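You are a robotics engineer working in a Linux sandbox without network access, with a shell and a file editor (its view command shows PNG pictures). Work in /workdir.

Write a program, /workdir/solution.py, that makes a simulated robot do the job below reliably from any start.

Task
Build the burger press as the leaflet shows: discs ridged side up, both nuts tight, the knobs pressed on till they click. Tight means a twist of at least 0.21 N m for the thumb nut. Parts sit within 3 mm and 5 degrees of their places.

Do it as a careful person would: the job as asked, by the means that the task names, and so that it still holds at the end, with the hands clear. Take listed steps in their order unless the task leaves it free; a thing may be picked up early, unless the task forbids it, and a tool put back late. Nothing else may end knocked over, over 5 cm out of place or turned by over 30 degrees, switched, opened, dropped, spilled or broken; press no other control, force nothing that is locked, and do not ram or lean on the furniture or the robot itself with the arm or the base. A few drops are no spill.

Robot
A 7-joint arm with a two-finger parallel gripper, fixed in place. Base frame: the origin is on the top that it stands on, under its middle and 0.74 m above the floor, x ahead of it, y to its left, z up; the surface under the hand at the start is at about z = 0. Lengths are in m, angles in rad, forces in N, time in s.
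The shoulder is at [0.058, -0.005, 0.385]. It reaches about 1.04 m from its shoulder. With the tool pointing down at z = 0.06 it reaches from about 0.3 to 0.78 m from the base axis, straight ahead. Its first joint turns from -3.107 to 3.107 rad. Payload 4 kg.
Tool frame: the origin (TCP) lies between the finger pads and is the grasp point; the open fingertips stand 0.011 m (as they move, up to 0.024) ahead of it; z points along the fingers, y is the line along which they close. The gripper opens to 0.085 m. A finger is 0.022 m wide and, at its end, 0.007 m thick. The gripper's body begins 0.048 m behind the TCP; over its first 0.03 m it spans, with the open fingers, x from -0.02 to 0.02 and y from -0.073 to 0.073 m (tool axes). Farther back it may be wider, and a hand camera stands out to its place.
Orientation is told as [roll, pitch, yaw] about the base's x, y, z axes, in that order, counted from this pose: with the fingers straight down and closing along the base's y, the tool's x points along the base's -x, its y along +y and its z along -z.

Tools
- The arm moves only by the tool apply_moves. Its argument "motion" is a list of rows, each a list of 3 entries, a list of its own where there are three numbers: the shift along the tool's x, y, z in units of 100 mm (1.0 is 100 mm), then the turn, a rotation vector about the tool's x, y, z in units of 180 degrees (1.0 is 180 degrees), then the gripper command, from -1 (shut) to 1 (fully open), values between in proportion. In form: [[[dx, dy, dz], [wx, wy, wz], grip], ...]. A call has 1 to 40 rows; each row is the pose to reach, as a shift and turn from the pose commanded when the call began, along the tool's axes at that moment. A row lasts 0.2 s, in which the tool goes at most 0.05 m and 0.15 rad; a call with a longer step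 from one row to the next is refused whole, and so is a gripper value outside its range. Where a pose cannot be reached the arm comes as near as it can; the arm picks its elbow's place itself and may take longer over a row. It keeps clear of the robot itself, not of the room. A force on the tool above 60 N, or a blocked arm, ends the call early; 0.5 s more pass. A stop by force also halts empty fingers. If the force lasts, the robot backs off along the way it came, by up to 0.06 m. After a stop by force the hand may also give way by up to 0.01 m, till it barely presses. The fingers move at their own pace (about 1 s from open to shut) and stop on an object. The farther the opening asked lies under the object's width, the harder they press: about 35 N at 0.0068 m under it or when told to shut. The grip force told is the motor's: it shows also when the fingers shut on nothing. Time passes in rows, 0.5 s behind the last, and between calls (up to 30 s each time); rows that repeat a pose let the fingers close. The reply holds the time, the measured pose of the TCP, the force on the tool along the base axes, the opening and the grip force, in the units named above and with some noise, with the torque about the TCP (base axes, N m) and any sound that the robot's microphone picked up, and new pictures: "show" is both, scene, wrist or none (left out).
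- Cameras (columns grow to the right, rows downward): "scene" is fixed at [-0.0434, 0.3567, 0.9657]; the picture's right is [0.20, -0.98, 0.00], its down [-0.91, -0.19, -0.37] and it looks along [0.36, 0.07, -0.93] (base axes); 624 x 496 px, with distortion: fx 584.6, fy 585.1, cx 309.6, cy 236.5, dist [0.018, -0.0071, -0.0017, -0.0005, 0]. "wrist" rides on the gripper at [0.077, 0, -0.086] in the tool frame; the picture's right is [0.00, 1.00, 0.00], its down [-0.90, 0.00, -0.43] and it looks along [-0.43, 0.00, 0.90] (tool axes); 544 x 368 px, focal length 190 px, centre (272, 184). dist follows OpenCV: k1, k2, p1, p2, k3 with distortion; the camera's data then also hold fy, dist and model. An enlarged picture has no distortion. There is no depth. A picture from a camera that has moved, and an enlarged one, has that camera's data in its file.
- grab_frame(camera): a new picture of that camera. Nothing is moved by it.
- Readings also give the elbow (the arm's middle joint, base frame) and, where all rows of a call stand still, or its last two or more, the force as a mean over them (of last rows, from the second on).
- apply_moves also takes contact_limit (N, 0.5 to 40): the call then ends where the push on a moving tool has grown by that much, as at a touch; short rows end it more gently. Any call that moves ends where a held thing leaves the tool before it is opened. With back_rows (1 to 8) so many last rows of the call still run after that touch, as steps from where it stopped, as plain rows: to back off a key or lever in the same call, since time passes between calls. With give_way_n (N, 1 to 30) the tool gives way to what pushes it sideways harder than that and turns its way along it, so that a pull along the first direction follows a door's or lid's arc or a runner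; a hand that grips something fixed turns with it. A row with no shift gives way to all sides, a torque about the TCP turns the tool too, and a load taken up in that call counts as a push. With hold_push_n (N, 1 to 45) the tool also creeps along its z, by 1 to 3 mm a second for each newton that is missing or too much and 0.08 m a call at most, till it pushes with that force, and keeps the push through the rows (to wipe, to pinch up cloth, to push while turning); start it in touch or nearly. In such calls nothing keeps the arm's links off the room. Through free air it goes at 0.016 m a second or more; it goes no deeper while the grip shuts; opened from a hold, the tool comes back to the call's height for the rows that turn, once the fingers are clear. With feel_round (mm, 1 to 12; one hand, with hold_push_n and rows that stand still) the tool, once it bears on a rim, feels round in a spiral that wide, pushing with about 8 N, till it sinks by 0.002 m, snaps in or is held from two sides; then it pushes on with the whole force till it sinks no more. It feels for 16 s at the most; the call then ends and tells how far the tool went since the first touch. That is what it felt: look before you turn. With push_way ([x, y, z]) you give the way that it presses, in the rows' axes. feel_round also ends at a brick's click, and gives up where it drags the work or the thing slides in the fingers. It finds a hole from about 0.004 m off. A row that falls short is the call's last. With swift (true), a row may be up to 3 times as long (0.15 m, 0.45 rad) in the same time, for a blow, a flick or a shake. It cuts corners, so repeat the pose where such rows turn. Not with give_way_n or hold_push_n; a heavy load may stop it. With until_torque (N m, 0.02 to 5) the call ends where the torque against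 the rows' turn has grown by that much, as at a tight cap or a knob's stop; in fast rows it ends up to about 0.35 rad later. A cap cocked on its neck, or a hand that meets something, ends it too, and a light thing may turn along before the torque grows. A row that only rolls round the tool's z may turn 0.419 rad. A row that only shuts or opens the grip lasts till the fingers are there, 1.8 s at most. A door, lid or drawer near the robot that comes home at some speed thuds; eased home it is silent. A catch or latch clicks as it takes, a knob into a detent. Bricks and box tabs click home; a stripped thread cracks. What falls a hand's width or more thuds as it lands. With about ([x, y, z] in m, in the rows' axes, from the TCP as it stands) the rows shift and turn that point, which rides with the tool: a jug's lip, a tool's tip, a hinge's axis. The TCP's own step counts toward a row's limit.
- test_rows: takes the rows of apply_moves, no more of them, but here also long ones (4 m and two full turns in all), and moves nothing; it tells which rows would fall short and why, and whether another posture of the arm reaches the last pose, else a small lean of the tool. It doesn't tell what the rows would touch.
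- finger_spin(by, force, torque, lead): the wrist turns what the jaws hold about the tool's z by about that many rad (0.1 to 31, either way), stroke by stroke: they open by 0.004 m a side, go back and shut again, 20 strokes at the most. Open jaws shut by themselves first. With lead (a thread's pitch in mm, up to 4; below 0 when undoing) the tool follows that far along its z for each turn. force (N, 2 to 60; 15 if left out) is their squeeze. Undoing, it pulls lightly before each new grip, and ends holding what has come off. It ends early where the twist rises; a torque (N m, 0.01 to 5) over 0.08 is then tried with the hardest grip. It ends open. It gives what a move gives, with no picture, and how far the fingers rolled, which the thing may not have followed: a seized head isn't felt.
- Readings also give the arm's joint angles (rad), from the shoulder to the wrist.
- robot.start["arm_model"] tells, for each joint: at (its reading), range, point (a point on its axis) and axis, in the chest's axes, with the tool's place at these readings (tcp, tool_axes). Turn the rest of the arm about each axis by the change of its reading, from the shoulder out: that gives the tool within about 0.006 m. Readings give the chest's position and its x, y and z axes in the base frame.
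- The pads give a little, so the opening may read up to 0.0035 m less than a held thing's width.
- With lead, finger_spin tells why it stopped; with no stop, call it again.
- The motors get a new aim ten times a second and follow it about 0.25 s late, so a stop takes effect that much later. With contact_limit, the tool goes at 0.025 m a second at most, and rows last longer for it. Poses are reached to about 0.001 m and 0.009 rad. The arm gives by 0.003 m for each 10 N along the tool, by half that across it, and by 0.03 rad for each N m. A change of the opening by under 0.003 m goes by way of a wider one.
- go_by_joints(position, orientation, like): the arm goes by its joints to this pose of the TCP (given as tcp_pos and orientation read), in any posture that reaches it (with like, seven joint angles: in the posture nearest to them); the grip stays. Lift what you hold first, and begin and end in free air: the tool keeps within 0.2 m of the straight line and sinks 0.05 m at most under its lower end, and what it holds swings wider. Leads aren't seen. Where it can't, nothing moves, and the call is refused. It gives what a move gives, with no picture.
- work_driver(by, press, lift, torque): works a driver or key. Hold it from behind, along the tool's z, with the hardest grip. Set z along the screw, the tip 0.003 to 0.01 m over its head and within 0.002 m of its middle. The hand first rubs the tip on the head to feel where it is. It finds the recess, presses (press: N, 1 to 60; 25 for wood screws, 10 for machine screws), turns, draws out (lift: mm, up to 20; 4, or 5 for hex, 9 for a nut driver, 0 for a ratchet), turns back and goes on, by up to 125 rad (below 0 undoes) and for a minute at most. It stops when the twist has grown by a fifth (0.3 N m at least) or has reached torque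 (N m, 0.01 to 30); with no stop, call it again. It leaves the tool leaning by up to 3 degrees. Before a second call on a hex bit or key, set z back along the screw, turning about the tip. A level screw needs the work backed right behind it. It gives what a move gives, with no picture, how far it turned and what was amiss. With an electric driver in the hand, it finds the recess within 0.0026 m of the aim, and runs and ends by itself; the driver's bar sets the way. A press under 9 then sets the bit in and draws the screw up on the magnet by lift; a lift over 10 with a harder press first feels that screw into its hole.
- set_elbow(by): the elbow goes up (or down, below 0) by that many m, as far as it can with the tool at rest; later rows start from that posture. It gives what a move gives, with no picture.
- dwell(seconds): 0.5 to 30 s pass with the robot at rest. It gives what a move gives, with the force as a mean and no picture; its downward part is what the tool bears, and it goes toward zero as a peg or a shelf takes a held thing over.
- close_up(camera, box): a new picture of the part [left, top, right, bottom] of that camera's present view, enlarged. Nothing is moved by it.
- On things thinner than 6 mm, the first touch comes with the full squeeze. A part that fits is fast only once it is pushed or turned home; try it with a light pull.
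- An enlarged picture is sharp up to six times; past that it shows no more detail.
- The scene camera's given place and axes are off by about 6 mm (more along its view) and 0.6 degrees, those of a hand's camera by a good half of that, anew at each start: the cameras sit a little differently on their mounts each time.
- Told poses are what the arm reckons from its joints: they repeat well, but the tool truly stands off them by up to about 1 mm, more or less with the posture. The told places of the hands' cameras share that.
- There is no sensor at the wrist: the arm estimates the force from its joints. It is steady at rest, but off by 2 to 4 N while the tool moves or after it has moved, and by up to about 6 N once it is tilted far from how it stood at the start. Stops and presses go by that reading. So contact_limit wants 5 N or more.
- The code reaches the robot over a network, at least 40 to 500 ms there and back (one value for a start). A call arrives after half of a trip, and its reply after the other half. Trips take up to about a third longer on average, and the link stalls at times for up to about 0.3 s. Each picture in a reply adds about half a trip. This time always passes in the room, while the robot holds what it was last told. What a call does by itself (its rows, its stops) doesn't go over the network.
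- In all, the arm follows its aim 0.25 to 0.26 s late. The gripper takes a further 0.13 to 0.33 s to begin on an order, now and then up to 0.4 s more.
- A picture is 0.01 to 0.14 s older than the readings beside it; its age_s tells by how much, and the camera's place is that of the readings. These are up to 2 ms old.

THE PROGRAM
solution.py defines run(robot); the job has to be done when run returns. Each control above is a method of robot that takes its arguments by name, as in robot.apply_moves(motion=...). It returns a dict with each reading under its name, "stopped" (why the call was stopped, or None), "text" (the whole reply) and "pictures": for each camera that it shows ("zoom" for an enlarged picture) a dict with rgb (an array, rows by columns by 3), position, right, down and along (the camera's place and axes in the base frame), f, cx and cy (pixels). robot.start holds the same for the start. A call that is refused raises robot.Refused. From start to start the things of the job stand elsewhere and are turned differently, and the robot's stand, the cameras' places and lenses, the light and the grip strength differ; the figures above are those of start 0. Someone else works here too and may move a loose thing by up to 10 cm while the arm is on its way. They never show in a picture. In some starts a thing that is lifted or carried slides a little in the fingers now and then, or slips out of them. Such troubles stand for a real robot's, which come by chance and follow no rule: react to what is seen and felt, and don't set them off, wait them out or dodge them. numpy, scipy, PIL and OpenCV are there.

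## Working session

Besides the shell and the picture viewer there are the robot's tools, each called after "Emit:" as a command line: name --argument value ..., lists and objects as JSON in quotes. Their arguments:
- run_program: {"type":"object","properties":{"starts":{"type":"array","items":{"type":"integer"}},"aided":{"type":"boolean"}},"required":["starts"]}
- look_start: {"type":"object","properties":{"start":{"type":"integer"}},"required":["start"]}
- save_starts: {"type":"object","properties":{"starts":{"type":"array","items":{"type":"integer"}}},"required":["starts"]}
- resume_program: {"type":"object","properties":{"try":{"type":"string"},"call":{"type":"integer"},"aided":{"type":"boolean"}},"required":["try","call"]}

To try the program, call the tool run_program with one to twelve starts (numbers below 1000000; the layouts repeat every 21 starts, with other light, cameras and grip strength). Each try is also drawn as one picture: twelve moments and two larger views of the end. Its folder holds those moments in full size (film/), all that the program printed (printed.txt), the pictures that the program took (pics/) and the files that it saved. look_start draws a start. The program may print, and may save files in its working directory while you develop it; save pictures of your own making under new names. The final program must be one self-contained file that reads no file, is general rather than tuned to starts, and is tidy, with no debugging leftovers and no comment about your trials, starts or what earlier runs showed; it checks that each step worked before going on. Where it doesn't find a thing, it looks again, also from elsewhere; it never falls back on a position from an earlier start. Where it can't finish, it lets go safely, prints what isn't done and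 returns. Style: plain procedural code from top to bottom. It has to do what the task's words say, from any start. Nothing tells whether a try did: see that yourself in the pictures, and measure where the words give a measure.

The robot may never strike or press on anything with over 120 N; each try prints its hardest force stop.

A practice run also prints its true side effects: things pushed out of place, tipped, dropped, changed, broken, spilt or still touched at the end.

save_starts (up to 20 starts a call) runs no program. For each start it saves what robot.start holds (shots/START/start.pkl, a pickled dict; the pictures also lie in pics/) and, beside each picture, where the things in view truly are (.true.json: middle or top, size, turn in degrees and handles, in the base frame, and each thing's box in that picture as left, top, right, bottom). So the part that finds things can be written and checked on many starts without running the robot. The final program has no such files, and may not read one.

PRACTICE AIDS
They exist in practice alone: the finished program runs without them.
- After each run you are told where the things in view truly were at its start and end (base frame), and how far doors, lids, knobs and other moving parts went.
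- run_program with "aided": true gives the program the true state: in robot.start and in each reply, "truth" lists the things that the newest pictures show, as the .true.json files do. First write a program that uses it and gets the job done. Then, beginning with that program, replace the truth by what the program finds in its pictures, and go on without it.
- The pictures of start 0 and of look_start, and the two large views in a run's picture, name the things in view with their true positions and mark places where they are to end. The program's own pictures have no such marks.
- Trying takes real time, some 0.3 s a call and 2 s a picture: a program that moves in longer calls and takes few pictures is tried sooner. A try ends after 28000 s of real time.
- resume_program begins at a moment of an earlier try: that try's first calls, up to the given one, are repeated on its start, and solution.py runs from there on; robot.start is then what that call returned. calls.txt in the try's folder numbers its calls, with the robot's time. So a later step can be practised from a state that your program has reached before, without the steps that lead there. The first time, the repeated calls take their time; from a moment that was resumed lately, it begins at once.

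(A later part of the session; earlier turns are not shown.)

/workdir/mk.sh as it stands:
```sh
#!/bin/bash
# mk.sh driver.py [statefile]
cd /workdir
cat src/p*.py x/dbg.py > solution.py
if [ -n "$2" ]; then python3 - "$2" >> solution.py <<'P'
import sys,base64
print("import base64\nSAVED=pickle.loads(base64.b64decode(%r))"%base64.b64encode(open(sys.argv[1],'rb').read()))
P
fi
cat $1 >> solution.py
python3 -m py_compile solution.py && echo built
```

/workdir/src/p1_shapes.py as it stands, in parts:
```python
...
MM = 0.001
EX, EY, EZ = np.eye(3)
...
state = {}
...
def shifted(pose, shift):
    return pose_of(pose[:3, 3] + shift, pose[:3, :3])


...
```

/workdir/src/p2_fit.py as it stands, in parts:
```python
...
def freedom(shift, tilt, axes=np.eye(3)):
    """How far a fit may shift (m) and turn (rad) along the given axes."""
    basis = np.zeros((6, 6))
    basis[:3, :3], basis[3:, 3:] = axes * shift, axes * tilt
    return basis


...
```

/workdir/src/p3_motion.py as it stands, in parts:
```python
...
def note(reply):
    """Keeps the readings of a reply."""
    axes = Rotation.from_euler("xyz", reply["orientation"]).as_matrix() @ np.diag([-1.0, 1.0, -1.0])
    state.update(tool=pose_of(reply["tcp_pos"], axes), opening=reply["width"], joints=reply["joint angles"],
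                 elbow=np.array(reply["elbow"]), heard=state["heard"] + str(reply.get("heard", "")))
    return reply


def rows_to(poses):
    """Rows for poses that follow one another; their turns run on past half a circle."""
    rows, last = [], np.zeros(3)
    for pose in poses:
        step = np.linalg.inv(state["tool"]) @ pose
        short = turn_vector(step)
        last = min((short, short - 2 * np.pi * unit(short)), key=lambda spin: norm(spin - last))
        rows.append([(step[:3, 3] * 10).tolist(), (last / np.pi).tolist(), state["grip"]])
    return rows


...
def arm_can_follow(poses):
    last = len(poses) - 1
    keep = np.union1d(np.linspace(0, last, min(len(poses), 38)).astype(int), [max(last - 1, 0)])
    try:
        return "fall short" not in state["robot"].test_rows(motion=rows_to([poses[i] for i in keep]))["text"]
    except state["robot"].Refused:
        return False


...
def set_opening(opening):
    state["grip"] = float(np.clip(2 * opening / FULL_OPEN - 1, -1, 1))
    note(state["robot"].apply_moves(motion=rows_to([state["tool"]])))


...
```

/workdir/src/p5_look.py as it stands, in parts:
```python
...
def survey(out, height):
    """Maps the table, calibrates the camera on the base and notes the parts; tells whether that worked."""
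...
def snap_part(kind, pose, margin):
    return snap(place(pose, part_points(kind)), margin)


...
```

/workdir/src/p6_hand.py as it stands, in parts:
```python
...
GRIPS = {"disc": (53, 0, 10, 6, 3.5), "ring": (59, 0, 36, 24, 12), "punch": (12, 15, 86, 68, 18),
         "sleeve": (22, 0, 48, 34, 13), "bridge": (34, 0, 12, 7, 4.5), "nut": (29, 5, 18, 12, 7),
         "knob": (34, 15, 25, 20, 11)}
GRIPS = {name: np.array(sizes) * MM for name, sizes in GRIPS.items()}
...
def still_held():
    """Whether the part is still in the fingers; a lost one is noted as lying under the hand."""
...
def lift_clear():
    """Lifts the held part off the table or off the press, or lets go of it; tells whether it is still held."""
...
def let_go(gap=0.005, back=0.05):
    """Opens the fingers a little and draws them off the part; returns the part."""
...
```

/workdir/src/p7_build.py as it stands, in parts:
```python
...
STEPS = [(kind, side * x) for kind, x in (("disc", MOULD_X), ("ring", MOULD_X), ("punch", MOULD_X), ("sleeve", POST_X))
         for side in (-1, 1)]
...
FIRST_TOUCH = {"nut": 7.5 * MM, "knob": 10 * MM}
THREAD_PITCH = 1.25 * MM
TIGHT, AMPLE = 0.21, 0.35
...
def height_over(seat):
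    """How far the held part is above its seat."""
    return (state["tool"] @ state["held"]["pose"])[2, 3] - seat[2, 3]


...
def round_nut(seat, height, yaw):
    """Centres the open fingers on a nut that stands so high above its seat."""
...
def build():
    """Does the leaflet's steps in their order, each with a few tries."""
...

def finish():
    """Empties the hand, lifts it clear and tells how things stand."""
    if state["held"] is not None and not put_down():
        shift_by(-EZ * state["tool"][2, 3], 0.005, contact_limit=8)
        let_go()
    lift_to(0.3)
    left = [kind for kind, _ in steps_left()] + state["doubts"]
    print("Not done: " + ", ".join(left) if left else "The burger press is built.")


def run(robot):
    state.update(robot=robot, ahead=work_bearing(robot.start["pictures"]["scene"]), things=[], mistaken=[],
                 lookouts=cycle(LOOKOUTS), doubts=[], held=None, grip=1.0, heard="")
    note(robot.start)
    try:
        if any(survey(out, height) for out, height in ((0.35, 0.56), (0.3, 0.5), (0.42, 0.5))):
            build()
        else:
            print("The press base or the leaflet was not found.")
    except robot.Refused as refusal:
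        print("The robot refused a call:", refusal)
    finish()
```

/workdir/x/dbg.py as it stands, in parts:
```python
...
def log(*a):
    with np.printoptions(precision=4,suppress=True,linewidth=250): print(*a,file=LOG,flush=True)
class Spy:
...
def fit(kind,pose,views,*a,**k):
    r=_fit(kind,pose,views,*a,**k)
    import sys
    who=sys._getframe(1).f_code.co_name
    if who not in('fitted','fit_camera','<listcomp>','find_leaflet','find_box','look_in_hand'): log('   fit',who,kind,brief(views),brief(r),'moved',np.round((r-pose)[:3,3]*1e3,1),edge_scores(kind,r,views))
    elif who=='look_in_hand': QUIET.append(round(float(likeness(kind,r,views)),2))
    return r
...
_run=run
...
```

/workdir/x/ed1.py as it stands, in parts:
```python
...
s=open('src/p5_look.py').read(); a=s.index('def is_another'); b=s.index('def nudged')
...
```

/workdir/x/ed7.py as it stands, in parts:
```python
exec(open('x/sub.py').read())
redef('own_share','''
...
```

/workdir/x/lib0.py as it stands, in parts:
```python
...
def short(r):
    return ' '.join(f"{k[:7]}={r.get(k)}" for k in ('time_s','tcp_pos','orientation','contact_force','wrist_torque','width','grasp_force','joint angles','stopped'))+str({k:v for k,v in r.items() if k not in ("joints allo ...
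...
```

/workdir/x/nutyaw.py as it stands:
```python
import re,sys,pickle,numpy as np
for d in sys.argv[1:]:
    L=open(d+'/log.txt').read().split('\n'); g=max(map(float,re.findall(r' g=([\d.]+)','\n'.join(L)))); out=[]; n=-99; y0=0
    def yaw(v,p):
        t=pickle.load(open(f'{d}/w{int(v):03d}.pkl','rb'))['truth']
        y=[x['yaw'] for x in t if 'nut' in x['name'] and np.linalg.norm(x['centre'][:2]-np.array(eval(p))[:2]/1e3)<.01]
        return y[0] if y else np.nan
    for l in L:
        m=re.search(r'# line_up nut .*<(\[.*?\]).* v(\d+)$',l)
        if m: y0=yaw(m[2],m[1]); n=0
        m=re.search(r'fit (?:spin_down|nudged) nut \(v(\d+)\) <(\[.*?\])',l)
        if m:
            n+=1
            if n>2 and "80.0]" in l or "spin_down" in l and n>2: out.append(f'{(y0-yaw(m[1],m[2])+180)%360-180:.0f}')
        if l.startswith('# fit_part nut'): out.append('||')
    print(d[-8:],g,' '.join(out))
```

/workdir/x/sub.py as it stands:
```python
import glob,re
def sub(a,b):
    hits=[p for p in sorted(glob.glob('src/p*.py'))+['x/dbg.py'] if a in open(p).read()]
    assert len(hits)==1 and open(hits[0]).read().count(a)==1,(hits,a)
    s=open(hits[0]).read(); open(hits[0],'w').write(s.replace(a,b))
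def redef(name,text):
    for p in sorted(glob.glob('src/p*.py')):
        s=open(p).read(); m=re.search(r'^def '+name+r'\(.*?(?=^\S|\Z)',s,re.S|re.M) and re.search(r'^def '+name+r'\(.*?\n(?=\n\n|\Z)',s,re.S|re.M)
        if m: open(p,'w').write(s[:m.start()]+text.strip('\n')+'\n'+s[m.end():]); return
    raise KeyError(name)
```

Emit:
run_program --starts '[100,102,103,105,108,111]' --aided true

```text
start 100: the program ran to its end; ended at 625 s after 445 calls; force stops 0; side effects: none; picture: runs/036_start100/film.png
truly, at the start (base frame, m): press base middle [0.394, 0.036, 0.051], turned -143.0 degrees; ridged disc middle [0.497, -0.038, 0.006], turned -131.0 degrees; mould ring middle [0.569, 0.027, 0.018], turned 129.0 degrees; press punch middle [0.72, 0.187, 0.058], turned -35.0 degrees; ridged disc middle [0.436, -0.091, 0.006], turned -104.0 degrees; mould ring middle [0.355, 0.188, 0.018], turned 47.0 degrees; press punch middle [0.607, 0.198, 0.058], turned 103.0 degrees; spacer sleeve middle [0.347, -0.097, 0.01], turned 116.0 degrees; press bridge middle [0.258, -0.355, 0.014], turned -135.0 degrees; punch knob middle [0.231, 0.077, 0.015], turned -120.0 degrees; thumb nut middle [0.329, 0.123, 0.009], turned 53.0 degrees; punch knob middle [0.235, -0.093, 0.023], turned -85.0 degrees; mould board middle [0.623, 0.203, 0.004], turned -139.0 degrees; press leaflet middle [0.627, -0.16, 0.133], turned -135.0 degrees
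truly, at the end (base frame, m): press base middle [0.394, 0.036, 0.051], turned -143.0 degrees; mould ring middle [0.361, 0.012, 0.038], turned 168.0 degrees; press punch middle [0.36, 0.011, 0.082], turned -7.0 degrees; spacer sleeve middle [0.314, -0.023, 0.044], turned -28.0 degrees; mould ring middle [0.428, 0.06, 0.038], turned 57.0 degrees; press punch middle [0.427, 0.06, 0.082], turned 114.0 degrees; spacer sleeve middle [0.475, 0.095, 0.044], turned 63.0 degrees; press bridge middle [0.394, 0.036, 0.074], turned 37.0 degrees; punch knob middle [0.231, 0.077, 0.015], turned -120.0 degrees; thumb nut middle [0.314, -0.024, 0.09], turned 132.0 degrees; punch knob middle [0.235, -0.093, 0.023], turned -85.0 degrees; mould board middle [0.623, 0.203, 0.004], turned -139.0 degrees
The robot refused a call: the controller broke the call off; the robot may have moved
Not done: nut, nut, knob, knob

start 102: the program ran to its end; ended at 1260 s after 560 calls; force stops 0; side effects: none; picture: runs/036_start102/film.png
truly, at the start (base frame, m): press base middle [0.316, 0.076, 0.051], turned -53.0 degrees; ridged disc middle [0.586, 0.286, 0.014], turned -135.0 degrees; mould ring middle [0.672, 0.261, 0.026], turned 145.0 degrees; press punch middle [0.725, 0.15, 0.058], turned -82.0 degrees; spacer sleeve middle [0.088, -0.232, 0.032], turned -139.0 degrees; ridged disc middle [0.615, 0.105, 0.014], turned -22.0 degrees; mould ring middle [0.347, 0.3, 0.018], turned -57.0 degrees; press punch middle [0.541, 0.029, 0.05], turned -85.0 degrees; spacer sleeve middle [0.408, -0.069, 0.024], turned 135.0 degrees; press bridge middle [0.28, -0.317, 0.021], turned 24.0 degrees; thumb nut middle [0.181, -0.099, 0.017], turned -85.0 degrees; thumb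 nut middle [0.394, -0.135, 0.009], turned 35.0 degrees; punch knob middle [0.139, -0.277, 0.023], turned 77.0 degrees; press parts board middle [0.224, -0.196, 0.009], turned -135.0 degrees; press leaflet middle [0.627, -0.16, 0.133], turned -135.0 degrees
truly, at the end (base frame, m): press base middle [0.316, 0.077, 0.051], turned -53.0 degrees; mould ring middle [0.291, 0.111, 0.038], turned 72.0 degrees; press punch middle [0.339, 0.044, 0.082], turned -152.0 degrees; spacer sleeve middle [0.256, 0.157, 0.044], turned 67.0 degrees; mould ring middle [0.339, 0.044, 0.038], turned -165.0 degrees; press punch middle [0.291, 0.11, 0.082], turned -149.0 degrees; spacer sleeve middle [0.375, -0.003, 0.044], turned 89.0 degrees; press bridge middle [0.316, 0.077, 0.074], turned -53.0 degrees; thumb nut middle [0.256, 0.157, 0.089], turned 122.0 degrees; punch knob middle [0.291, 0.11, 0.135], turned 3.0 degrees; thumb nut middle [0.375, -0.004, 0.089], turned -48.0 degrees; punch knob middle [0.339, 0.044, 0.135], turned 91.0 degrees; press parts board middle [0.224, -0.196, 0.009], turned -135.0 degrees; mould board middle [0.617, 0.189, 0.004], turned -135.0 degrees
A nut is tight at 0.35 N m.
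A nut is tight at 0.29 N m.
The burger press is built.

start 103: the program ran to its end; ended at 1064 s after 591 calls; force stops 0; side effects: none; picture: runs/036_start103/film.png
truly, at the start (base frame, m): press base middle [0.384, 0.175, 0.051], turned -44.0 degrees; ridged disc middle [0.656, 0.356, 0.014], turned -135.0 degrees; mould ring middle [0.6, 0.125, 0.018], turned -22.0 degrees; press punch middle [0.762, 0.351, 0.054], turned 73.0 degrees; spacer sleeve middle [0.553, 0.063, 0.024], turned -104.0 degrees; ridged disc middle [0.591, 0.291, 0.014], turned -135.0 degrees; mould ring middle [0.703, 0.233, 0.026], turned 55.0 degrees; press punch middle [0.847, 0.272, 0.054], turned 38.0 degrees; spacer sleeve middle [0.127, -0.204, 0.024], turned 70.0 degrees; press bridge middle [0.358, -0.189, 0.024], turned -135.0 degrees; thumb nut middle [0.515, -0.27, 0.009], turned -126.0 degrees; punch knob middle [0.511, -0.029, 0.015], turned -158.0 degrees; thumb nut middle [0.461, -0.075, 0.009], turned -32.0 degrees; punch knob middle [0.435, -0.302, 0.015], turned 13.0 degrees; press leaflet middle [0.698, -0.09, 0.133], turned -135.0 degrees; press parts board middle [0.295, -0.125, 0.009], turned -135.0 degrees
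truly, at the end (base frame, m): press base middle [0.384, 0.175, 0.051], turned -44.0 degrees; mould ring middle [0.354, 0.204, 0.038], turned -72.0 degrees; press punch middle [0.354, 0.204, 0.082], turned -6.0 degrees; mould ring middle [0.413, 0.146, 0.038], turned -15.0 degrees; press punch middle [0.413, 0.145, 0.082], turned -71.0 degrees; press bridge middle [0.384, 0.175, 0.074], turned 135.0 degrees; thumb nut middle [0.456, 0.105, 0.089], turned -128.0 degrees; punch knob middle [0.413, 0.145, 0.135], turned 158.0 degrees; thumb nut middle [0.312, 0.245, 0.089], turned -128.0 degrees; punch knob middle [0.354, 0.204, 0.135], turned 0.0 degrees; press parts board middle [0.295, -0.125, 0.009], turned -135.0 degrees
A nut is tight at 0.32 N m.
A nut is tight at 0.28 N m.
The burger press is built.

start 105: the program ran to its end; ended at 1096 s after 591 calls; force stops 0; side effects: none; picture: runs/036_start105/film.png
truly, at the start (base frame, m): press base middle [0.252, 0.51, 0.051], turned -90.0 degrees; ridged disc middle [0.129, 0.633, 0.006], turned -141.0 degrees; mould ring middle [0.373, 0.524, 0.018], turned -67.0 degrees; press punch middle [0.381, 0.71, 0.058], turned 179.0 degrees; spacer sleeve middle [0.302, 0.093, 0.032], turned 139.0 degrees; ridged disc middle [0.138, 0.538, 0.006], turned -7.0 degrees; mould ring middle [0.397, 0.636, 0.018], turned -10.0 degrees; press punch middle [0.317, 0.818, 0.058], turned 97.0 degrees; spacer sleeve middle [0.366, 0.448, 0.024], turned 72.0 degrees; press bridge middle [0.387, 0.22, 0.024], turned -90.0 degrees; thumb nut middle [0.239, 0.343, 0.017], turned 70.0 degrees; punch knob middle [0.54, 0.252, 0.015], turned -142.0 degrees; thumb nut middle [0.342, 0.225, 0.017],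 turned -179.0 degrees; punch knob middle [0.25, 0.107, 0.023], turned -134.0 degrees; press parts board middle [0.297, 0.22, 0.009], turned -90.0 degrees; press leaflet middle [0.56, 0.519, 0.133], turned -89.0 degrees
truly, at the end (base frame, m): press base middle [0.252, 0.51, 0.051], turned -90.0 degrees; mould ring middle [0.252, 0.552, 0.038], turned -40.0 degrees; press punch middle [0.251, 0.552, 0.082], turned 174.0 degrees; mould ring middle [0.253, 0.469, 0.038], turned -10.0 degrees; press punch middle [0.253, 0.469, 0.082], turned 104.0 degrees; press bridge middle [0.252, 0.51, 0.074], turned -90.0 degrees; thumb nut middle [0.252, 0.41, 0.089], turned 82.0 degrees; punch knob middle [0.253, 0.469, 0.135], turned -171.0 degrees; thumb nut middle [0.252, 0.61, 0.089], turned -159.0 degrees; punch knob middle [0.251, 0.552, 0.135], turned -42.0 degrees; press leaflet middle [0.56, 0.519, 0.133], turned -89.0 degrees; mould board middle [0.302, 0.77, 0.004], turned -90.0 degrees; press parts board middle [0.297, 0.22, 0.009], turned -90.0 degrees
A nut is tight at 0.32 N m.
A nut is tight at 0.36 N m.
The burger press is built.

start 108: the program ran to its end; ended at 1180 s after 589 calls; force stops 0; side effects: none; picture: runs/036_start108/film.png
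truly, at the start (base frame, m): press base middle [0.284, 0.22, 0.051], turned -94.0 degrees; ridged disc middle [0.215, 0.538, 0.014], turned -98.0 degrees; mould ring middle [0.304, 0.526, 0.026], turned -98.0 degrees; press punch middle [0.423, 0.501, 0.058], turned 113.0 degrees; spacer sleeve middle [0.402, 0.273, 0.024], turned -107.0 degrees; ridged disc middle [0.135, 0.269, 0.006], turned 94.0 degrees; mould ring middle [0.177, 0.345, 0.018], turned -175.0 degrees; press punch middle [0.387, 0.341, 0.053], turned -90.0 degrees; spacer sleeve middle [0.164, 0.117, 0.024], turned -71.0 degrees; press bridge middle [0.389, -0.182, 0.021], turned -102.0 degrees; thumb nut middle [0.205, -0.268, 0.009], turned 54.0 degrees; punch knob middle [0.132, -0.069, 0.015], turned -24.0 degrees; thumb nut middle [0.179, -0.232, 0.014], turned -167.0 degrees; punch knob middle [0.405, 0.193, 0.015], turned -85.0 degrees; press leaflet middle [0.557, 0.23, 0.133], turned -90.0 degrees; press parts board middle [0.297, -0.08, 0.009], turned -90.0 degrees
truly, at the end (base frame, m): press base middle [0.284, 0.22, 0.051], turned -94.0 degrees; mould ring middle [0.282, 0.179, 0.038], turned -98.0 degrees; press punch middle [0.282, 0.179, 0.082], turned 168.0 degrees; spacer sleeve middle [0.277, 0.12, 0.044], turned 155.0 degrees; mould ring middle [0.287, 0.26, 0.038], turned -157.0 degrees; press punch middle [0.288, 0.261, 0.082], turned -85.0 degrees; spacer sleeve middle [0.291, 0.32, 0.044], turned -44.0 degrees; press bridge middle [0.284, 0.22, 0.074], turned 86.0 degrees; thumb nut middle [0.277, 0.12, 0.089], turned 164.0 degrees; punch knob middle [0.288, 0.261, 0.135], turned 133.0 degrees; thumb nut middle [0.291, 0.32, 0.089], turned -139.0 degrees; punch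 knob middle [0.282, 0.179, 0.135], turned -25.0 degrees; press leaflet middle [0.557, 0.23, 0.133], turned -90.0 degrees; mould board middle [0.298, 0.48, 0.004], turned -98.0 degrees
A disc slipped out of the fingers.
A ring slipped out of the fingers.
A nut is tight at 0.34 N m.
A nut is tight at 0.32 N m.
The burger press is built.

start 111: the program ran to its end; ended at 595 s after 383 calls; force stops 0; side effects: none; picture: runs/036_start111/film.png
truly, at the start (base frame, m): press base middle [0.326, 0.129, 0.051], turned 90.0 degrees; ridged disc middle [0.212, 0.142, 0.006], turned -68.0 degrees; mould ring middle [-0.014, 0.295, 0.026], turned 141.0 degrees; press punch middle [0.005, 0.404, 0.058], turned -167.0 degrees; spacer sleeve middle [0.543, 0.255, 0.032], turned -177.0 degrees; ridged disc middle [0.438, 0.064, 0.006], turned 178.0 degrees; mould ring middle [0.096, 0.295, 0.026], turned 145.0 degrees; press punch middle [0.22, 0.377, 0.05], turned 139.0 degrees; spacer sleeve middle [0.494, 0.048, 0.024], turned 176.0 degrees; press bridge middle [0.543, 0.401, 0.022], turned -178.0 degrees; thumb nut middle [0.715, 0.039, 0.009], turned 98.0 degrees; punch knob middle [0.626, 0.302, 0.023], turned 39.0 degrees; thumb nut middle [0.731, 0.404, 0.017], turned 139.0 degrees; punch knob middle [0.82, 0.238, 0.015], turned -116.0 degrees; press leaflet middle [0.35, 0.554, 0.133], turned 2.0 degrees; press parts board middle [0.63, 0.297, 0.009], turned 0.0 degrees
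truly, at the end (base frame, m): press base middle [0.326, 0.129, 0.051], turned 90.0 degrees; mould ring middle [0.325, 0.087, 0.038], turned 135.0 degrees; press punch middle [0.325, 0.17, 0.082], turned -172.0 degrees; spacer sleeve middle [0.325, 0.228, 0.044], turned -113.0 degrees; mould ring middle [0.326, 0.169, 0.038], turned 159.0 degrees; press punch middle [0.325, 0.088, 0.082], turned 165.0 degrees; spacer sleeve middle [0.326, 0.029, 0.044], turned -92.0 degrees; press bridge middle [0.326, 0.129, 0.074], turned -90.0 degrees; thumb nut middle [0.325, 0.029, 0.09], turned -101.0 degrees; thumb nut middle [0.731, 0.404, 0.017], turned 139.0 degrees; punch knob middle [0.82, 0.238, 0.015], turned -116.0 degrees; press parts board middle [0.63, 0.297, 0.009], turned 0.0 degrees
The robot refused a call: the controller broke the call off; the robot may have moved
Not done: nut, nut, knob, knob
```

```bash
cd /workdir && cp good034.py solution.py; for s in 100 111; do grep -B6 -A8 REFUSED runs/036_start$s/log.txt | tail -15 | cut -c1-260; tail -8 runs/036_start$s/calls.txt; ls -lt --time-style=full-iso runs/036_start$s | head -4; done; python3 x/nutyaw.py runs/036*; grep -l "broke the call" runs/*/log.txt runs/*/printed.txt
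```

```text
# work_in <[314.7,-24.1,80.0] z[0.0,0.0,1.0]> 0 -> True  cpu 0.0 v133
[430] apply_ 1  t=475.3 p=[0.3136,-0.0243,0.1149] o=[0.003,0.002,-2.503] F=[0.4,0.1,1.3] T=[-0.17,0.01,0.14] w=0.0389 g=0.0 q=[-0.4,0.6,-0.4,2.5,1.3,0.3,-0.5]
[431] apply_ 1  t=476.1 p=[0.3153,-0.0243,0.1139] o=[-0.005,-0.002,-2.503] F=[-1.2,-0.1,0.0] T=[-0.11,-0.22,0.18] w=0.0389 g=0.1 q=[-0.4,0.6,-0.4,2.5,1.2,0.3,-0.5]
[432] finger 0 {'by': 15.0, 'torque': 0.35, 'lead': 1.25} t=541.4 p=[0.3143,-0.0239,0.1103] o=[0.009,0.002,1.333] F=[-1.6,-0.4,0.5] T=[0.03,-0.37,0.19] w=0.0437 g=0.1 q=[-0.0,0.6,0.1,2.5,-0.6,0.1,-1.1] fingers rolled: 14.992 strokes: 6
   fit spin_down nut (v134) <[313.9,-24.1,84.4] z[0.0,0.0,1.0]> moved [-0.7 -0.  -0.1] [0.8377]
[434] apply_ 1  t=542.8 p=[0.3148,-0.0248,0.1128] o=[0.0,-0.002,1.333] F=[-1.3,0.9,0.3] T=[-0.2,-0.3,0.06] w=0.0395 g=0.1 q=[-0.0,0.6,0.1,2.5,-0.6,0.1,-1.1]
[435] finger_spin REFUSED the controller broke the call off; the robot may have moved
[437] apply_ 13  t=610.6 p=[0.4698,-0.1928,0.0648] o=[0.01,-0.005,-0.348] F=[-0.8,0.1,2.0] T=[0.08,-0.01,0.06] w=0.0395 g=0.1 q=[-0.1,0.9,0.6,1.9,-0.9,0.6,-2.3]
[439] apply_ 30  t=617.3 p=[0.3497,0.2424,0.0688] o=[-0.003,-0.007,2.1] F=[-1.9,-1.1,0.8] T=[0.17,-0.44,0.21] w=0.0395 g=0.1 q=[0.7,0.8,0.1,2.1,-0.2,0.3,-1.5]
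# look_in_hand -> False ('nut<[-0.6,0.3,28.3] z[-0.002,0.0,-1.0]>', [0.02, 0.03, 0.02, 0.03, 0.02, 0.03]) cpu 0.1 v135
[441] apply_ 9 {'contact_limit': 10} t=619.9 p=[0.3525,0.2441,0.0336] o=[-0.005,0.0,2.094] F=[-1.0,0.0,0.4] T=[-0.04,-0.2,0.12] w=0.0395 g=0.0 q=[0.7,0.9,0.1,2.1,-0.2,0.2,-1.5]
[442] apply_ 5 {'contact_limit': 7} t=621.4 p=[0.352,0.2431,0.0271] o=[0.004,0.004,2.094] F=[-2.7,-0.1,1.1] T=[-0.09,-0.4,0.12] w=0.0395 g=0.1 q=[0.7,0.9,0.1,2.1,-0.2,0.2,-1.5]
[443] apply_ 4  t=622.8 p=[0.3522,0.2429,0.0771] o=[0.002,0.004,2.094] F=[-0.4,-0.9,-1.4] T=[0.14,-0.18,-0.05] w=0.0395 g=0.0 q=[0.7,0.8,0.1,2.1,-0.2,0.3,-1.6]
# let_go 0.006 -> nut<[351.4,243.3,-1.2] z[0.0,0.007,1.0]>  cpu 0.0 v135
# put_down -> True  cpu 0.4 v135
437 610.7 s test_rows
438 617.3 s apply_moves
439 617.3 s close_up
440 619.9 s apply_moves
441 621.4 s apply_moves
442 622.8 s apply_moves
443 622.8 s test_rows
444 625.0 s apply_moves
total 41572
drwxr-xr-x 2 agent agent    4096 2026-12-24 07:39:59.832056251 +0000 film
-rw-r--r-- 1 agent agent   81125 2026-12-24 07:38:08.562813196 +0000 log.txt
-rw-r--r-- 1 agent agent     117 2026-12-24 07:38:08.562813196 +0000 printed.txt
# work_in <[325.0,29.3,80.0] z[0.0,0.0,1.0]> 0 -> True  cpu 0.0 v117
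[361] apply_ 1  t=443.8 p=[0.3254,0.029,0.1156] o=[-0.005,0.021,-1.569] F=[0.2,2.5,2.0] T=[-0.49,0.05,0.14] w=0.0393 g=0.1 q=[-0.1,0.6,-0.2,2.4,0.7,0.2,0.8]
[362] apply_ 1  t=444.7 p=[0.325,0.0295,0.1147] o=[0.0,0.004,-1.569] F=[-0.2,1.4,0.8] T=[-0.26,-0.04,0.1] w=0.0393 g=0.0 q=[-0.0,0.6,-0.2,2.4,0.7,0.2,0.7]
[363] finger 0 {'by': 15.0, 'torque': 0.35, 'lead': 1.25} t=510.2 p=[0.3251,0.0289,0.111] o=[-0.009,-0.01,2.274] F=[0.3,1.5,0.5] T=[-0.29,0.07,0.09] w=0.0439 g=0.1 q=[0.1,0.6,0.1,2.5,-0.5,0.1,-0.4] fingers rolled: 14.992 strokes: 6
   fit spin_down nut (v118) <[325.0,28.8,84.6] z[0.0,0.0,1.0]> moved [-0.  -0.5 -0. ] [0.782]
[365] apply_ 1  t=511.9 p=[0.3253,0.0297,0.1131] o=[0.002,-0.002,2.274] F=[-1.0,-0.1,-0.2] T=[-0.05,0.04,0.11] w=0.0387 g=0.0 q=[0.2,0.6,0.1,2.4,-0.5,0.1,-0.5]
[366] finger_spin REFUSED the controller broke the call off; the robot may have moved
[367] test oint 4 at its end (1 is at the shoulder); short by 0.011 m and 0.017 rad; no clear posture reaches the last pose from here; it does with the tool turned by [0.087, 0.244, 0.0] rad about the base axes)
[368] test int 4 at its end (1 is at the shoulder); short by 0.011 m and 0.017 rad; no clear posture reaches the last pose from here; it does with the tool turned by [-0.052, 0.262, 0.0] rad about the base axes)
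[369] test oint 4 at its end (1 is at the shoulder); short by 0.009 m and 0.017 rad; no clear posture reaches the last pose from here; it does with the tool turned by [0.157, 0.209, 0.0] rad about the base axes)
[370] test oint 4 at its end (1 is at the shoulder); short by 0.023 m and 0.035 rad; no clear posture reaches the last pose from here; it does with the tool turned by [0.087, 0.244, 0.0] rad about the base axes)
[371] test int 4 at its end (1 is at the shoulder); short by 0.006 m and 0.017 rad; no clear posture reaches the last pose from here; it does with the tool turned by [-0.175, 0.192, 0.0] rad about the base axes)
[372] test int 4 at its end (1 is at the shoulder); short by 0.018 m and 0.017 rad; no clear posture reaches the last pose from here; it does with the tool turned by [-0.227, 0.471, 0.0] rad about the base axes)
[373] test joint 4 at its end (1 is at the shoulder); short by 0.022 m and 0.07 rad; no clear posture reaches the last pose from here; it does with the tool turned by [0.017, 0.262, 0.0] rad about the base axes)
[375] apply_ 20  t=581.0 p=[0.4769,-0.2467,0.0631] o=[0.005,0.004,-0.347] F=[-0.2,-0.2,2.5] T=[0.04,-0.08,0.08] w=0.0396 g=0.1 q=[-0.1,1.0,0.8,1.7,-1.0,0.8,-2.2]
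375 581.2 s test_rows
376 586.5 s apply_moves
377 586.7 s close_up
378 589.4 s apply_moves
379 591.1 s apply_moves
380 592.6 s apply_moves
381 592.8 s test_rows
382 594.9 s apply_moves
total 43016
drwxr-xr-x 2 agent agent    4096 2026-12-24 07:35:23.724046159 +0000 film
-rw-r--r-- 1 agent agent   72581 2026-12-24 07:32:51.544982242 +0000 log.txt
-rw-r--r-- 1 agent agent     117 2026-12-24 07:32:51.544982242 +0000 printed.txt
start100 22.4 
start102 23.5 21 21 || 22 23 ||
start103 24.4 22 24 || 22 23 ||
start105 22.6 22 22 || 23 24 ||
start108 40.6 38 40 || 24 25 ||
start111 24.5 
runs/036_start100/log.txt
runs/036_start111/log.txt
runs/036_start100/printed.txt
runs/036_start111/printed.txt
```

```bash
cd /workdir && python3 - <<'E'
import glob,re,os
for d in sorted(glob.glob('runs/036*')+glob.glob('runs/028_start7[2-6]')+glob.glob('runs/03[125]*')+glob.glob('runs/030_start8[3569]')):
    L=open(d+'/log.txt').read().split('\n'); last=None; out=[]; pend=None
    for l in L:
        if re.match(r'\[\d+\] finger',l): pend='X' if 'REFUSED' in l else re.findall(r'rolled: ([\d]+)',l)[0]+'/'+re.findall(r'strokes: (\d+)',l)[0]
        m=re.findall(r'\(v(\d+)\)| v(\d+)$',l)
        if m:
            v=int(max(m[0]))
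            if pend and v!=last:
                t=lambda k: os.path.getmtime(f'{d}/w{k:03d}.png')
                out.append(f'{pend}:{t(v)-t(last):.0f}'); pend=None
            last=v
    print(d,*out)
E
sed -n 428,437p runs/036_start100/calls.txt; sed -n 362,368p runs/036_start111/calls.txt; grep -h -B1 -E "^\[[0-9]+\] finger" runs/036_start10[2358]/log.txt | grep -o -E "t=[0-9.]+|rolled.*strokes: [0-9]+" | tr '\n' ' ' | cut -c1-1500
```

```text
runs/028_start72 14/6:130 13/5:111 9/5:113 14/6:181 14/6:213 7/5:139
runs/028_start73 14/6:134 14/6:141 7/5:100 14/6:184 14/6:207 7/4:130
runs/028_start74 14/6:135 14/6:126 7/4:90 14/6:124 14/6:153 8/5:171
runs/028_start75 14/6:117 13/5:106 8/5:129 14/6:219 14/6:156 8/5:143
runs/028_start76 14/6:139 14/6:143 7/4:92 14/6:224 14/6:220 8/4:107
runs/030_start83 14/6:163 13/5:137 9/5:113 14/6:148 14/6:160 7/5:100
runs/030_start85 14/6:125 14/6:137 7/4:97 14/6:119 14/6:128 8/5:103
runs/030_start86 14/6:122 13/5:134 12/5:147 14/6:142 14/6:146 11/5:126
runs/030_start89 14/6:159 14/6:152 7/4:91 14/6:166 14/6:138 9/6:138
runs/031_start84 14/6:173 14/6:164 8/5:143 14/6:122 13/5:130 9/5:132
runs/032_start90 14/6:102 14/6:108 7/4:78 14/6:143 14/6:135 7/4:98
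runs/035_start104 14/6:153 13/5:148 9/5:142 14/6:175 14/6:185 7/5:122
runs/036_start100 14/6:490 X:539
runs/036_start102 14/6:497 14/6:515 7/5:272 14/6:273 14/6:124 9/8:122
runs/036_start103 14/6:507 14/6:484 11/6:329 14/6:279 14/6:128 9/8:112
runs/036_start105 14/6:376 14/6:446 8/5:330 14/6:392 13/5:215 12/6:127
runs/036_start108 14/6:462 14/6:463 7/4:277 14/6:313 14/6:129 8/5:96
runs/036_start111 14/6:212 X:557
428 471.6 s close_up
429 473.7 s apply_moves
430 475.3 s apply_moves
431 476.1 s apply_moves
432 541.4 s finger_spin
433 541.5 s close_up
434 542.8 s apply_moves
435 607.5 s test_rows
436 610.6 s apply_moves
437 610.7 s test_rows
362 444.7 s apply_moves
363 510.2 s finger_spin
364 510.4 s close_up
365 511.9 s apply_moves
366 574.8 s test_rows
367 575.0 s test_rows
368 575.3 s test_rows
t=556.0 t=620.5 rolled: 14.992 strokes: 6 t=632.7 t=696.4 rolled: 14.992 strokes: 6 t=698.8 t=743.5 rolled: 7.906 strokes: 5 t=841.2 t=907.5 rolled: 14.992 strokes: 6 t=910.1 t=974.7 rolled: 14.992 strokes: 6 t=987.0 t=1059.1 rolled: 9.774 strokes: 8 t=532.9 t=597.0 rolled: 14.992 strokes: 6 t=608.0 t=671.7 rolled: 14.992 strokes: 6 t=673.2 t=724.6 rolled: 11.24 strokes: 6 t=775.1 t=837.8 rolled: 14.835 strokes: 6 t=848.8 t=912.1 rolled: 14.992 strokes: 6 t=913.8 t=979.0 rolled: 9.25 strokes: 8 t=542.3 t=605.5 rolled: 14.992 strokes: 6 t=607.4 t=669.8 rolled: 14.312 strokes: 6 t=681.3 t=724.8 rolled: 8.762 strokes: 5 t=777.9 t=841.4 rolled: 14.992 strokes: 6 t=843.2 t=904.3 rolled: 13.614 strokes: 5 t=915.7 t=969.7 rolled: 12.619 strokes: 6 t=576.8 t=641.5 rolled: 14.992 strokes: 6 t=643.7 t=710.3 rolled: 14.992 strokes: 6 t=722.2 t=757.4 rolled: 7.871 strokes: 4 t=856.9 t=920.4 rolled: 14.992 strokes: 6 t=922.5 t=986.9 rolled: 14.486 strokes: 6 t=998.8 t=1042.8 rolled: 8.57 strokes: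 5 
```

```bash
cd /workdir && python3 - <<'E'
exec(open('x/sub.py').read())
redef('spin_down','''
def spin_by(angle):
    """Spins the nut on and ends with open fingers, also when the call is broken off; returns the readings."""
    try:
        return note(state["robot"].finger_spin(by=float(angle), torque=AMPLE, lead=THREAD_PITCH / MM))
    except state["robot"].Refused as refusal:
        reply = read_anew(refusal)
        set_opening(GRIPS["nut"][0] + 0.01)
        return reply


def spin_down(seat):
    """Spins the nut down its thread; tells whether it is seen to be down."""
    height, thread = height_over(seat), FIRST_TOUCH["nut"] + 0.4 * MM
    set_opening(GRIPS["nut"][0] + 0.01)
    for _ in range(12):
        round_nut(seat, height, np.arctan2(state["tool"][1, 0], state["tool"][0, 0]))
        reply = spin_by(min(2 * np.pi * (max(height, thread) + 0.3 * MM) / THREAD_PITCH, 8.5))
        sunk = reply.get("fingers rolled", 0) * THREAD_PITCH / (2 * np.pi)
        expected = shifted(seat, EZ * max(height - sunk, 0))
        seen = fit("nut", expected, [snap_part("nut", expected, 0.012)], freedom([0.0002, 0.0002, 0.002], 0), 0.004)
        height, thread = max(seen[2, 3] - seat[2, 3], 0), thread - sunk
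        if height < 1.2 * MM and (thread < 0 or "rose to the torque" in str(reply["stopped"])):
            return True
        height = max(height, thread - 0.4 * MM)
    return height < 2.5 * MM
''')
sub('''def rows_to(poses):''','''def read_anew(refusal):
    """Takes fresh readings, since a refused call may have moved the arm."""
    print("The robot refused a call:", refusal)
    return note(state["robot"].dwell(seconds=0.5))


def rows_to(poses):''')
sub('''        except state["robot"].Refused:
            continue
''','''        except state["robot"].Refused as refusal:
            read_anew(refusal)
''')
sub('''def finish():''','''def get_clear():
    """Takes the hand, and what it grips, off the work after a step was cut short."""
    if state["held"] is not None and state["grip"] > -1:
        let_go()
    elif still_held():
        lift_clear()


def finish():''')
sub('''    try:
        if any(survey(out, height) for out, height in ((0.35, 0.56), (0.3, 0.5), (0.42, 0.5))):
            build()
        else:
            print("The press base or the leaflet was not found.")
    except robot.Refused as refusal:
        print("The robot refused a call:", refusal)
    finish()''','''    surveyed = False
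    for _ in range(4):
        try:
            surveyed = surveyed or any(survey(out, height) for out, height in ((0.35, 0.56), (0.3, 0.5), (0.42, 0.5)))
            if surveyed:
                build()
            else:
                print("The press base or the leaflet was not found.")
            break
        except robot.Refused as refusal:
            read_anew(refusal)
            get_clear()
    finish()''')
E
python3 x/lint.py
cat > x/refuse.py <<'E'
_ga=Spy.__getattr__; N={'finger_spin':0,'apply_moves':0}
def _g2(s,name):
    f=_ga(s,name)
    def call(**kw):
        if name in N: N[name]+=1
        if name=='finger_spin' and N[name]==2:
            f(**dict(kw,by=6.0)); s.r.apply_moves(motion=[[[0,0,0],[0,0,0],-1]]); log('# FAKE spin'); raise s.Refused('fake break-off')
        if name=='apply_moves' and state['held'] and len(kw['motion'])>9 and 'done' not in N:
            N['done']=1; f(**dict(kw,motion=kw['motion'][:6])); log('# FAKE move'); raise s.Refused('fake break-off')
        return f(**kw)
    return call
Spy.__getattr__=_g2
del STEPS[-3:]
E
grep CHECKPOINT runs/036_start111/log.txt | tail -2; f=$(grep CHECKPOINT runs/036_start111/log.txt | tail -1 | awk '{print $3}'); ./mk.sh x/refuse.py runs/036_start111/state_$f.pkl
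```

```text
unused ['run']
unwind undefined {'refusal'}
spin_by undefined {'refusal'}
run undefined {'refusal'}
long []
CHECKPOINT bridge 313
CHECKPOINT nut 339
built
```

```bash
cd /workdir && cat >> x/refuse.py <<'E'
def survey(*a):
    state.update(SAVED); note(state['robot'].start); return True
def work_bearing(s): return 0
def run(robot):
    r=Spy(robot); r.start=dict(r.start,pictures={'scene':None}); _run(r)
E
./mk.sh x/refuse.py runs/036_start111/state_339.pkl; sed -n 337,341p runs/036_start111/calls.txt
```

```text
built
337 412.0 s apply_moves
338 413.5 s apply_moves
339 413.6 s close_up
340 414.0 s test_rows
341 416.9 s apply_moves
```

Emit:
resume_program --try "036_start111" --call 339 --aided true

```text
start 111: the program ran to its end; ended at 804 s after 129 calls; force stops 0; side effects: none; picture: runs/037_start111/film.png
truly, at the start (base frame, m): press base middle [0.326, 0.129, 0.051], turned 90.0 degrees; ridged disc middle [0.212, 0.142, 0.006], turned -68.0 degrees; mould ring middle [-0.014, 0.295, 0.026], turned 141.0 degrees; press punch middle [0.005, 0.404, 0.058], turned -167.0 degrees; spacer sleeve middle [0.543, 0.255, 0.032], turned -177.0 degrees; ridged disc middle [0.438, 0.064, 0.006], turned 178.0 degrees; mould ring middle [0.096, 0.295, 0.026], turned 145.0 degrees; press punch middle [0.22, 0.377, 0.05], turned 139.0 degrees; spacer sleeve middle [0.494, 0.048, 0.024], turned 176.0 degrees; press bridge middle [0.543, 0.401, 0.022], turned -178.0 degrees; thumb nut middle [0.715, 0.039, 0.009], turned 98.0 degrees; punch knob middle [0.626, 0.302, 0.023], turned 39.0 degrees; thumb nut middle [0.731, 0.404, 0.017], turned 139.0 degrees; punch knob middle [0.82, 0.238, 0.015], turned -116.0 degrees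; press leaflet middle [0.35, 0.554, 0.133], turned 2.0 degrees; press parts board middle [0.63, 0.297, 0.009], turned 0.0 degrees
truly, at the end (base frame, m): press base middle [0.326, 0.129, 0.051], turned 90.0 degrees; mould ring middle [0.325, 0.087, 0.038], turned 135.0 degrees; press punch middle [0.325, 0.17, 0.082], turned -172.0 degrees; mould ring middle [0.326, 0.169, 0.038], turned 159.0 degrees; press punch middle [0.325, 0.088, 0.082], turned 165.0 degrees; spacer sleeve middle [0.326, 0.029, 0.044], turned -92.0 degrees; press bridge middle [0.326, 0.129, 0.074], turned -90.0 degrees; thumb nut middle [0.325, 0.029, 0.089], turned -129.0 degrees; punch knob middle [0.626, 0.302, 0.023], turned 39.0 degrees; thumb nut middle [0.731, 0.404, 0.017], turned 139.0 degrees; punch knob middle [0.82, 0.238, 0.015], turned -116.0 degrees
The robot refused a call: fake break-off
A nut slipped out of the fingers.
The robot refused a call: fake break-off
A nut is tight at 0.38 N m.
The burger press is built.
```

```bash
cd /workdir && ls && wc -l src/*.py && python3 x/lint.py; python3 x/nutyaw.py runs/037* 2>&1 | tail
```

```text
__pycache__
bak025
good027.py
good033.py
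good034.py
mk.sh
mont.py
pics
runs
shots
solution.py
src
start0
survey.py
survey.txt
v
x
  107 src/p1_shapes.py
  197 src/p2_fit.py
  425 src/p3_motion.py
  459 src/p4_find.py
  168 src/p5_look.py
  328 src/p6_hand.py
  305 src/p7_build.py
 1989 total
unused ['run']
unwind undefined {'refusal'}
spin_by undefined {'refusal'}
run undefined {'refusal'}
long []
start111 24.3 || -125 2 19 21 21 ||
```

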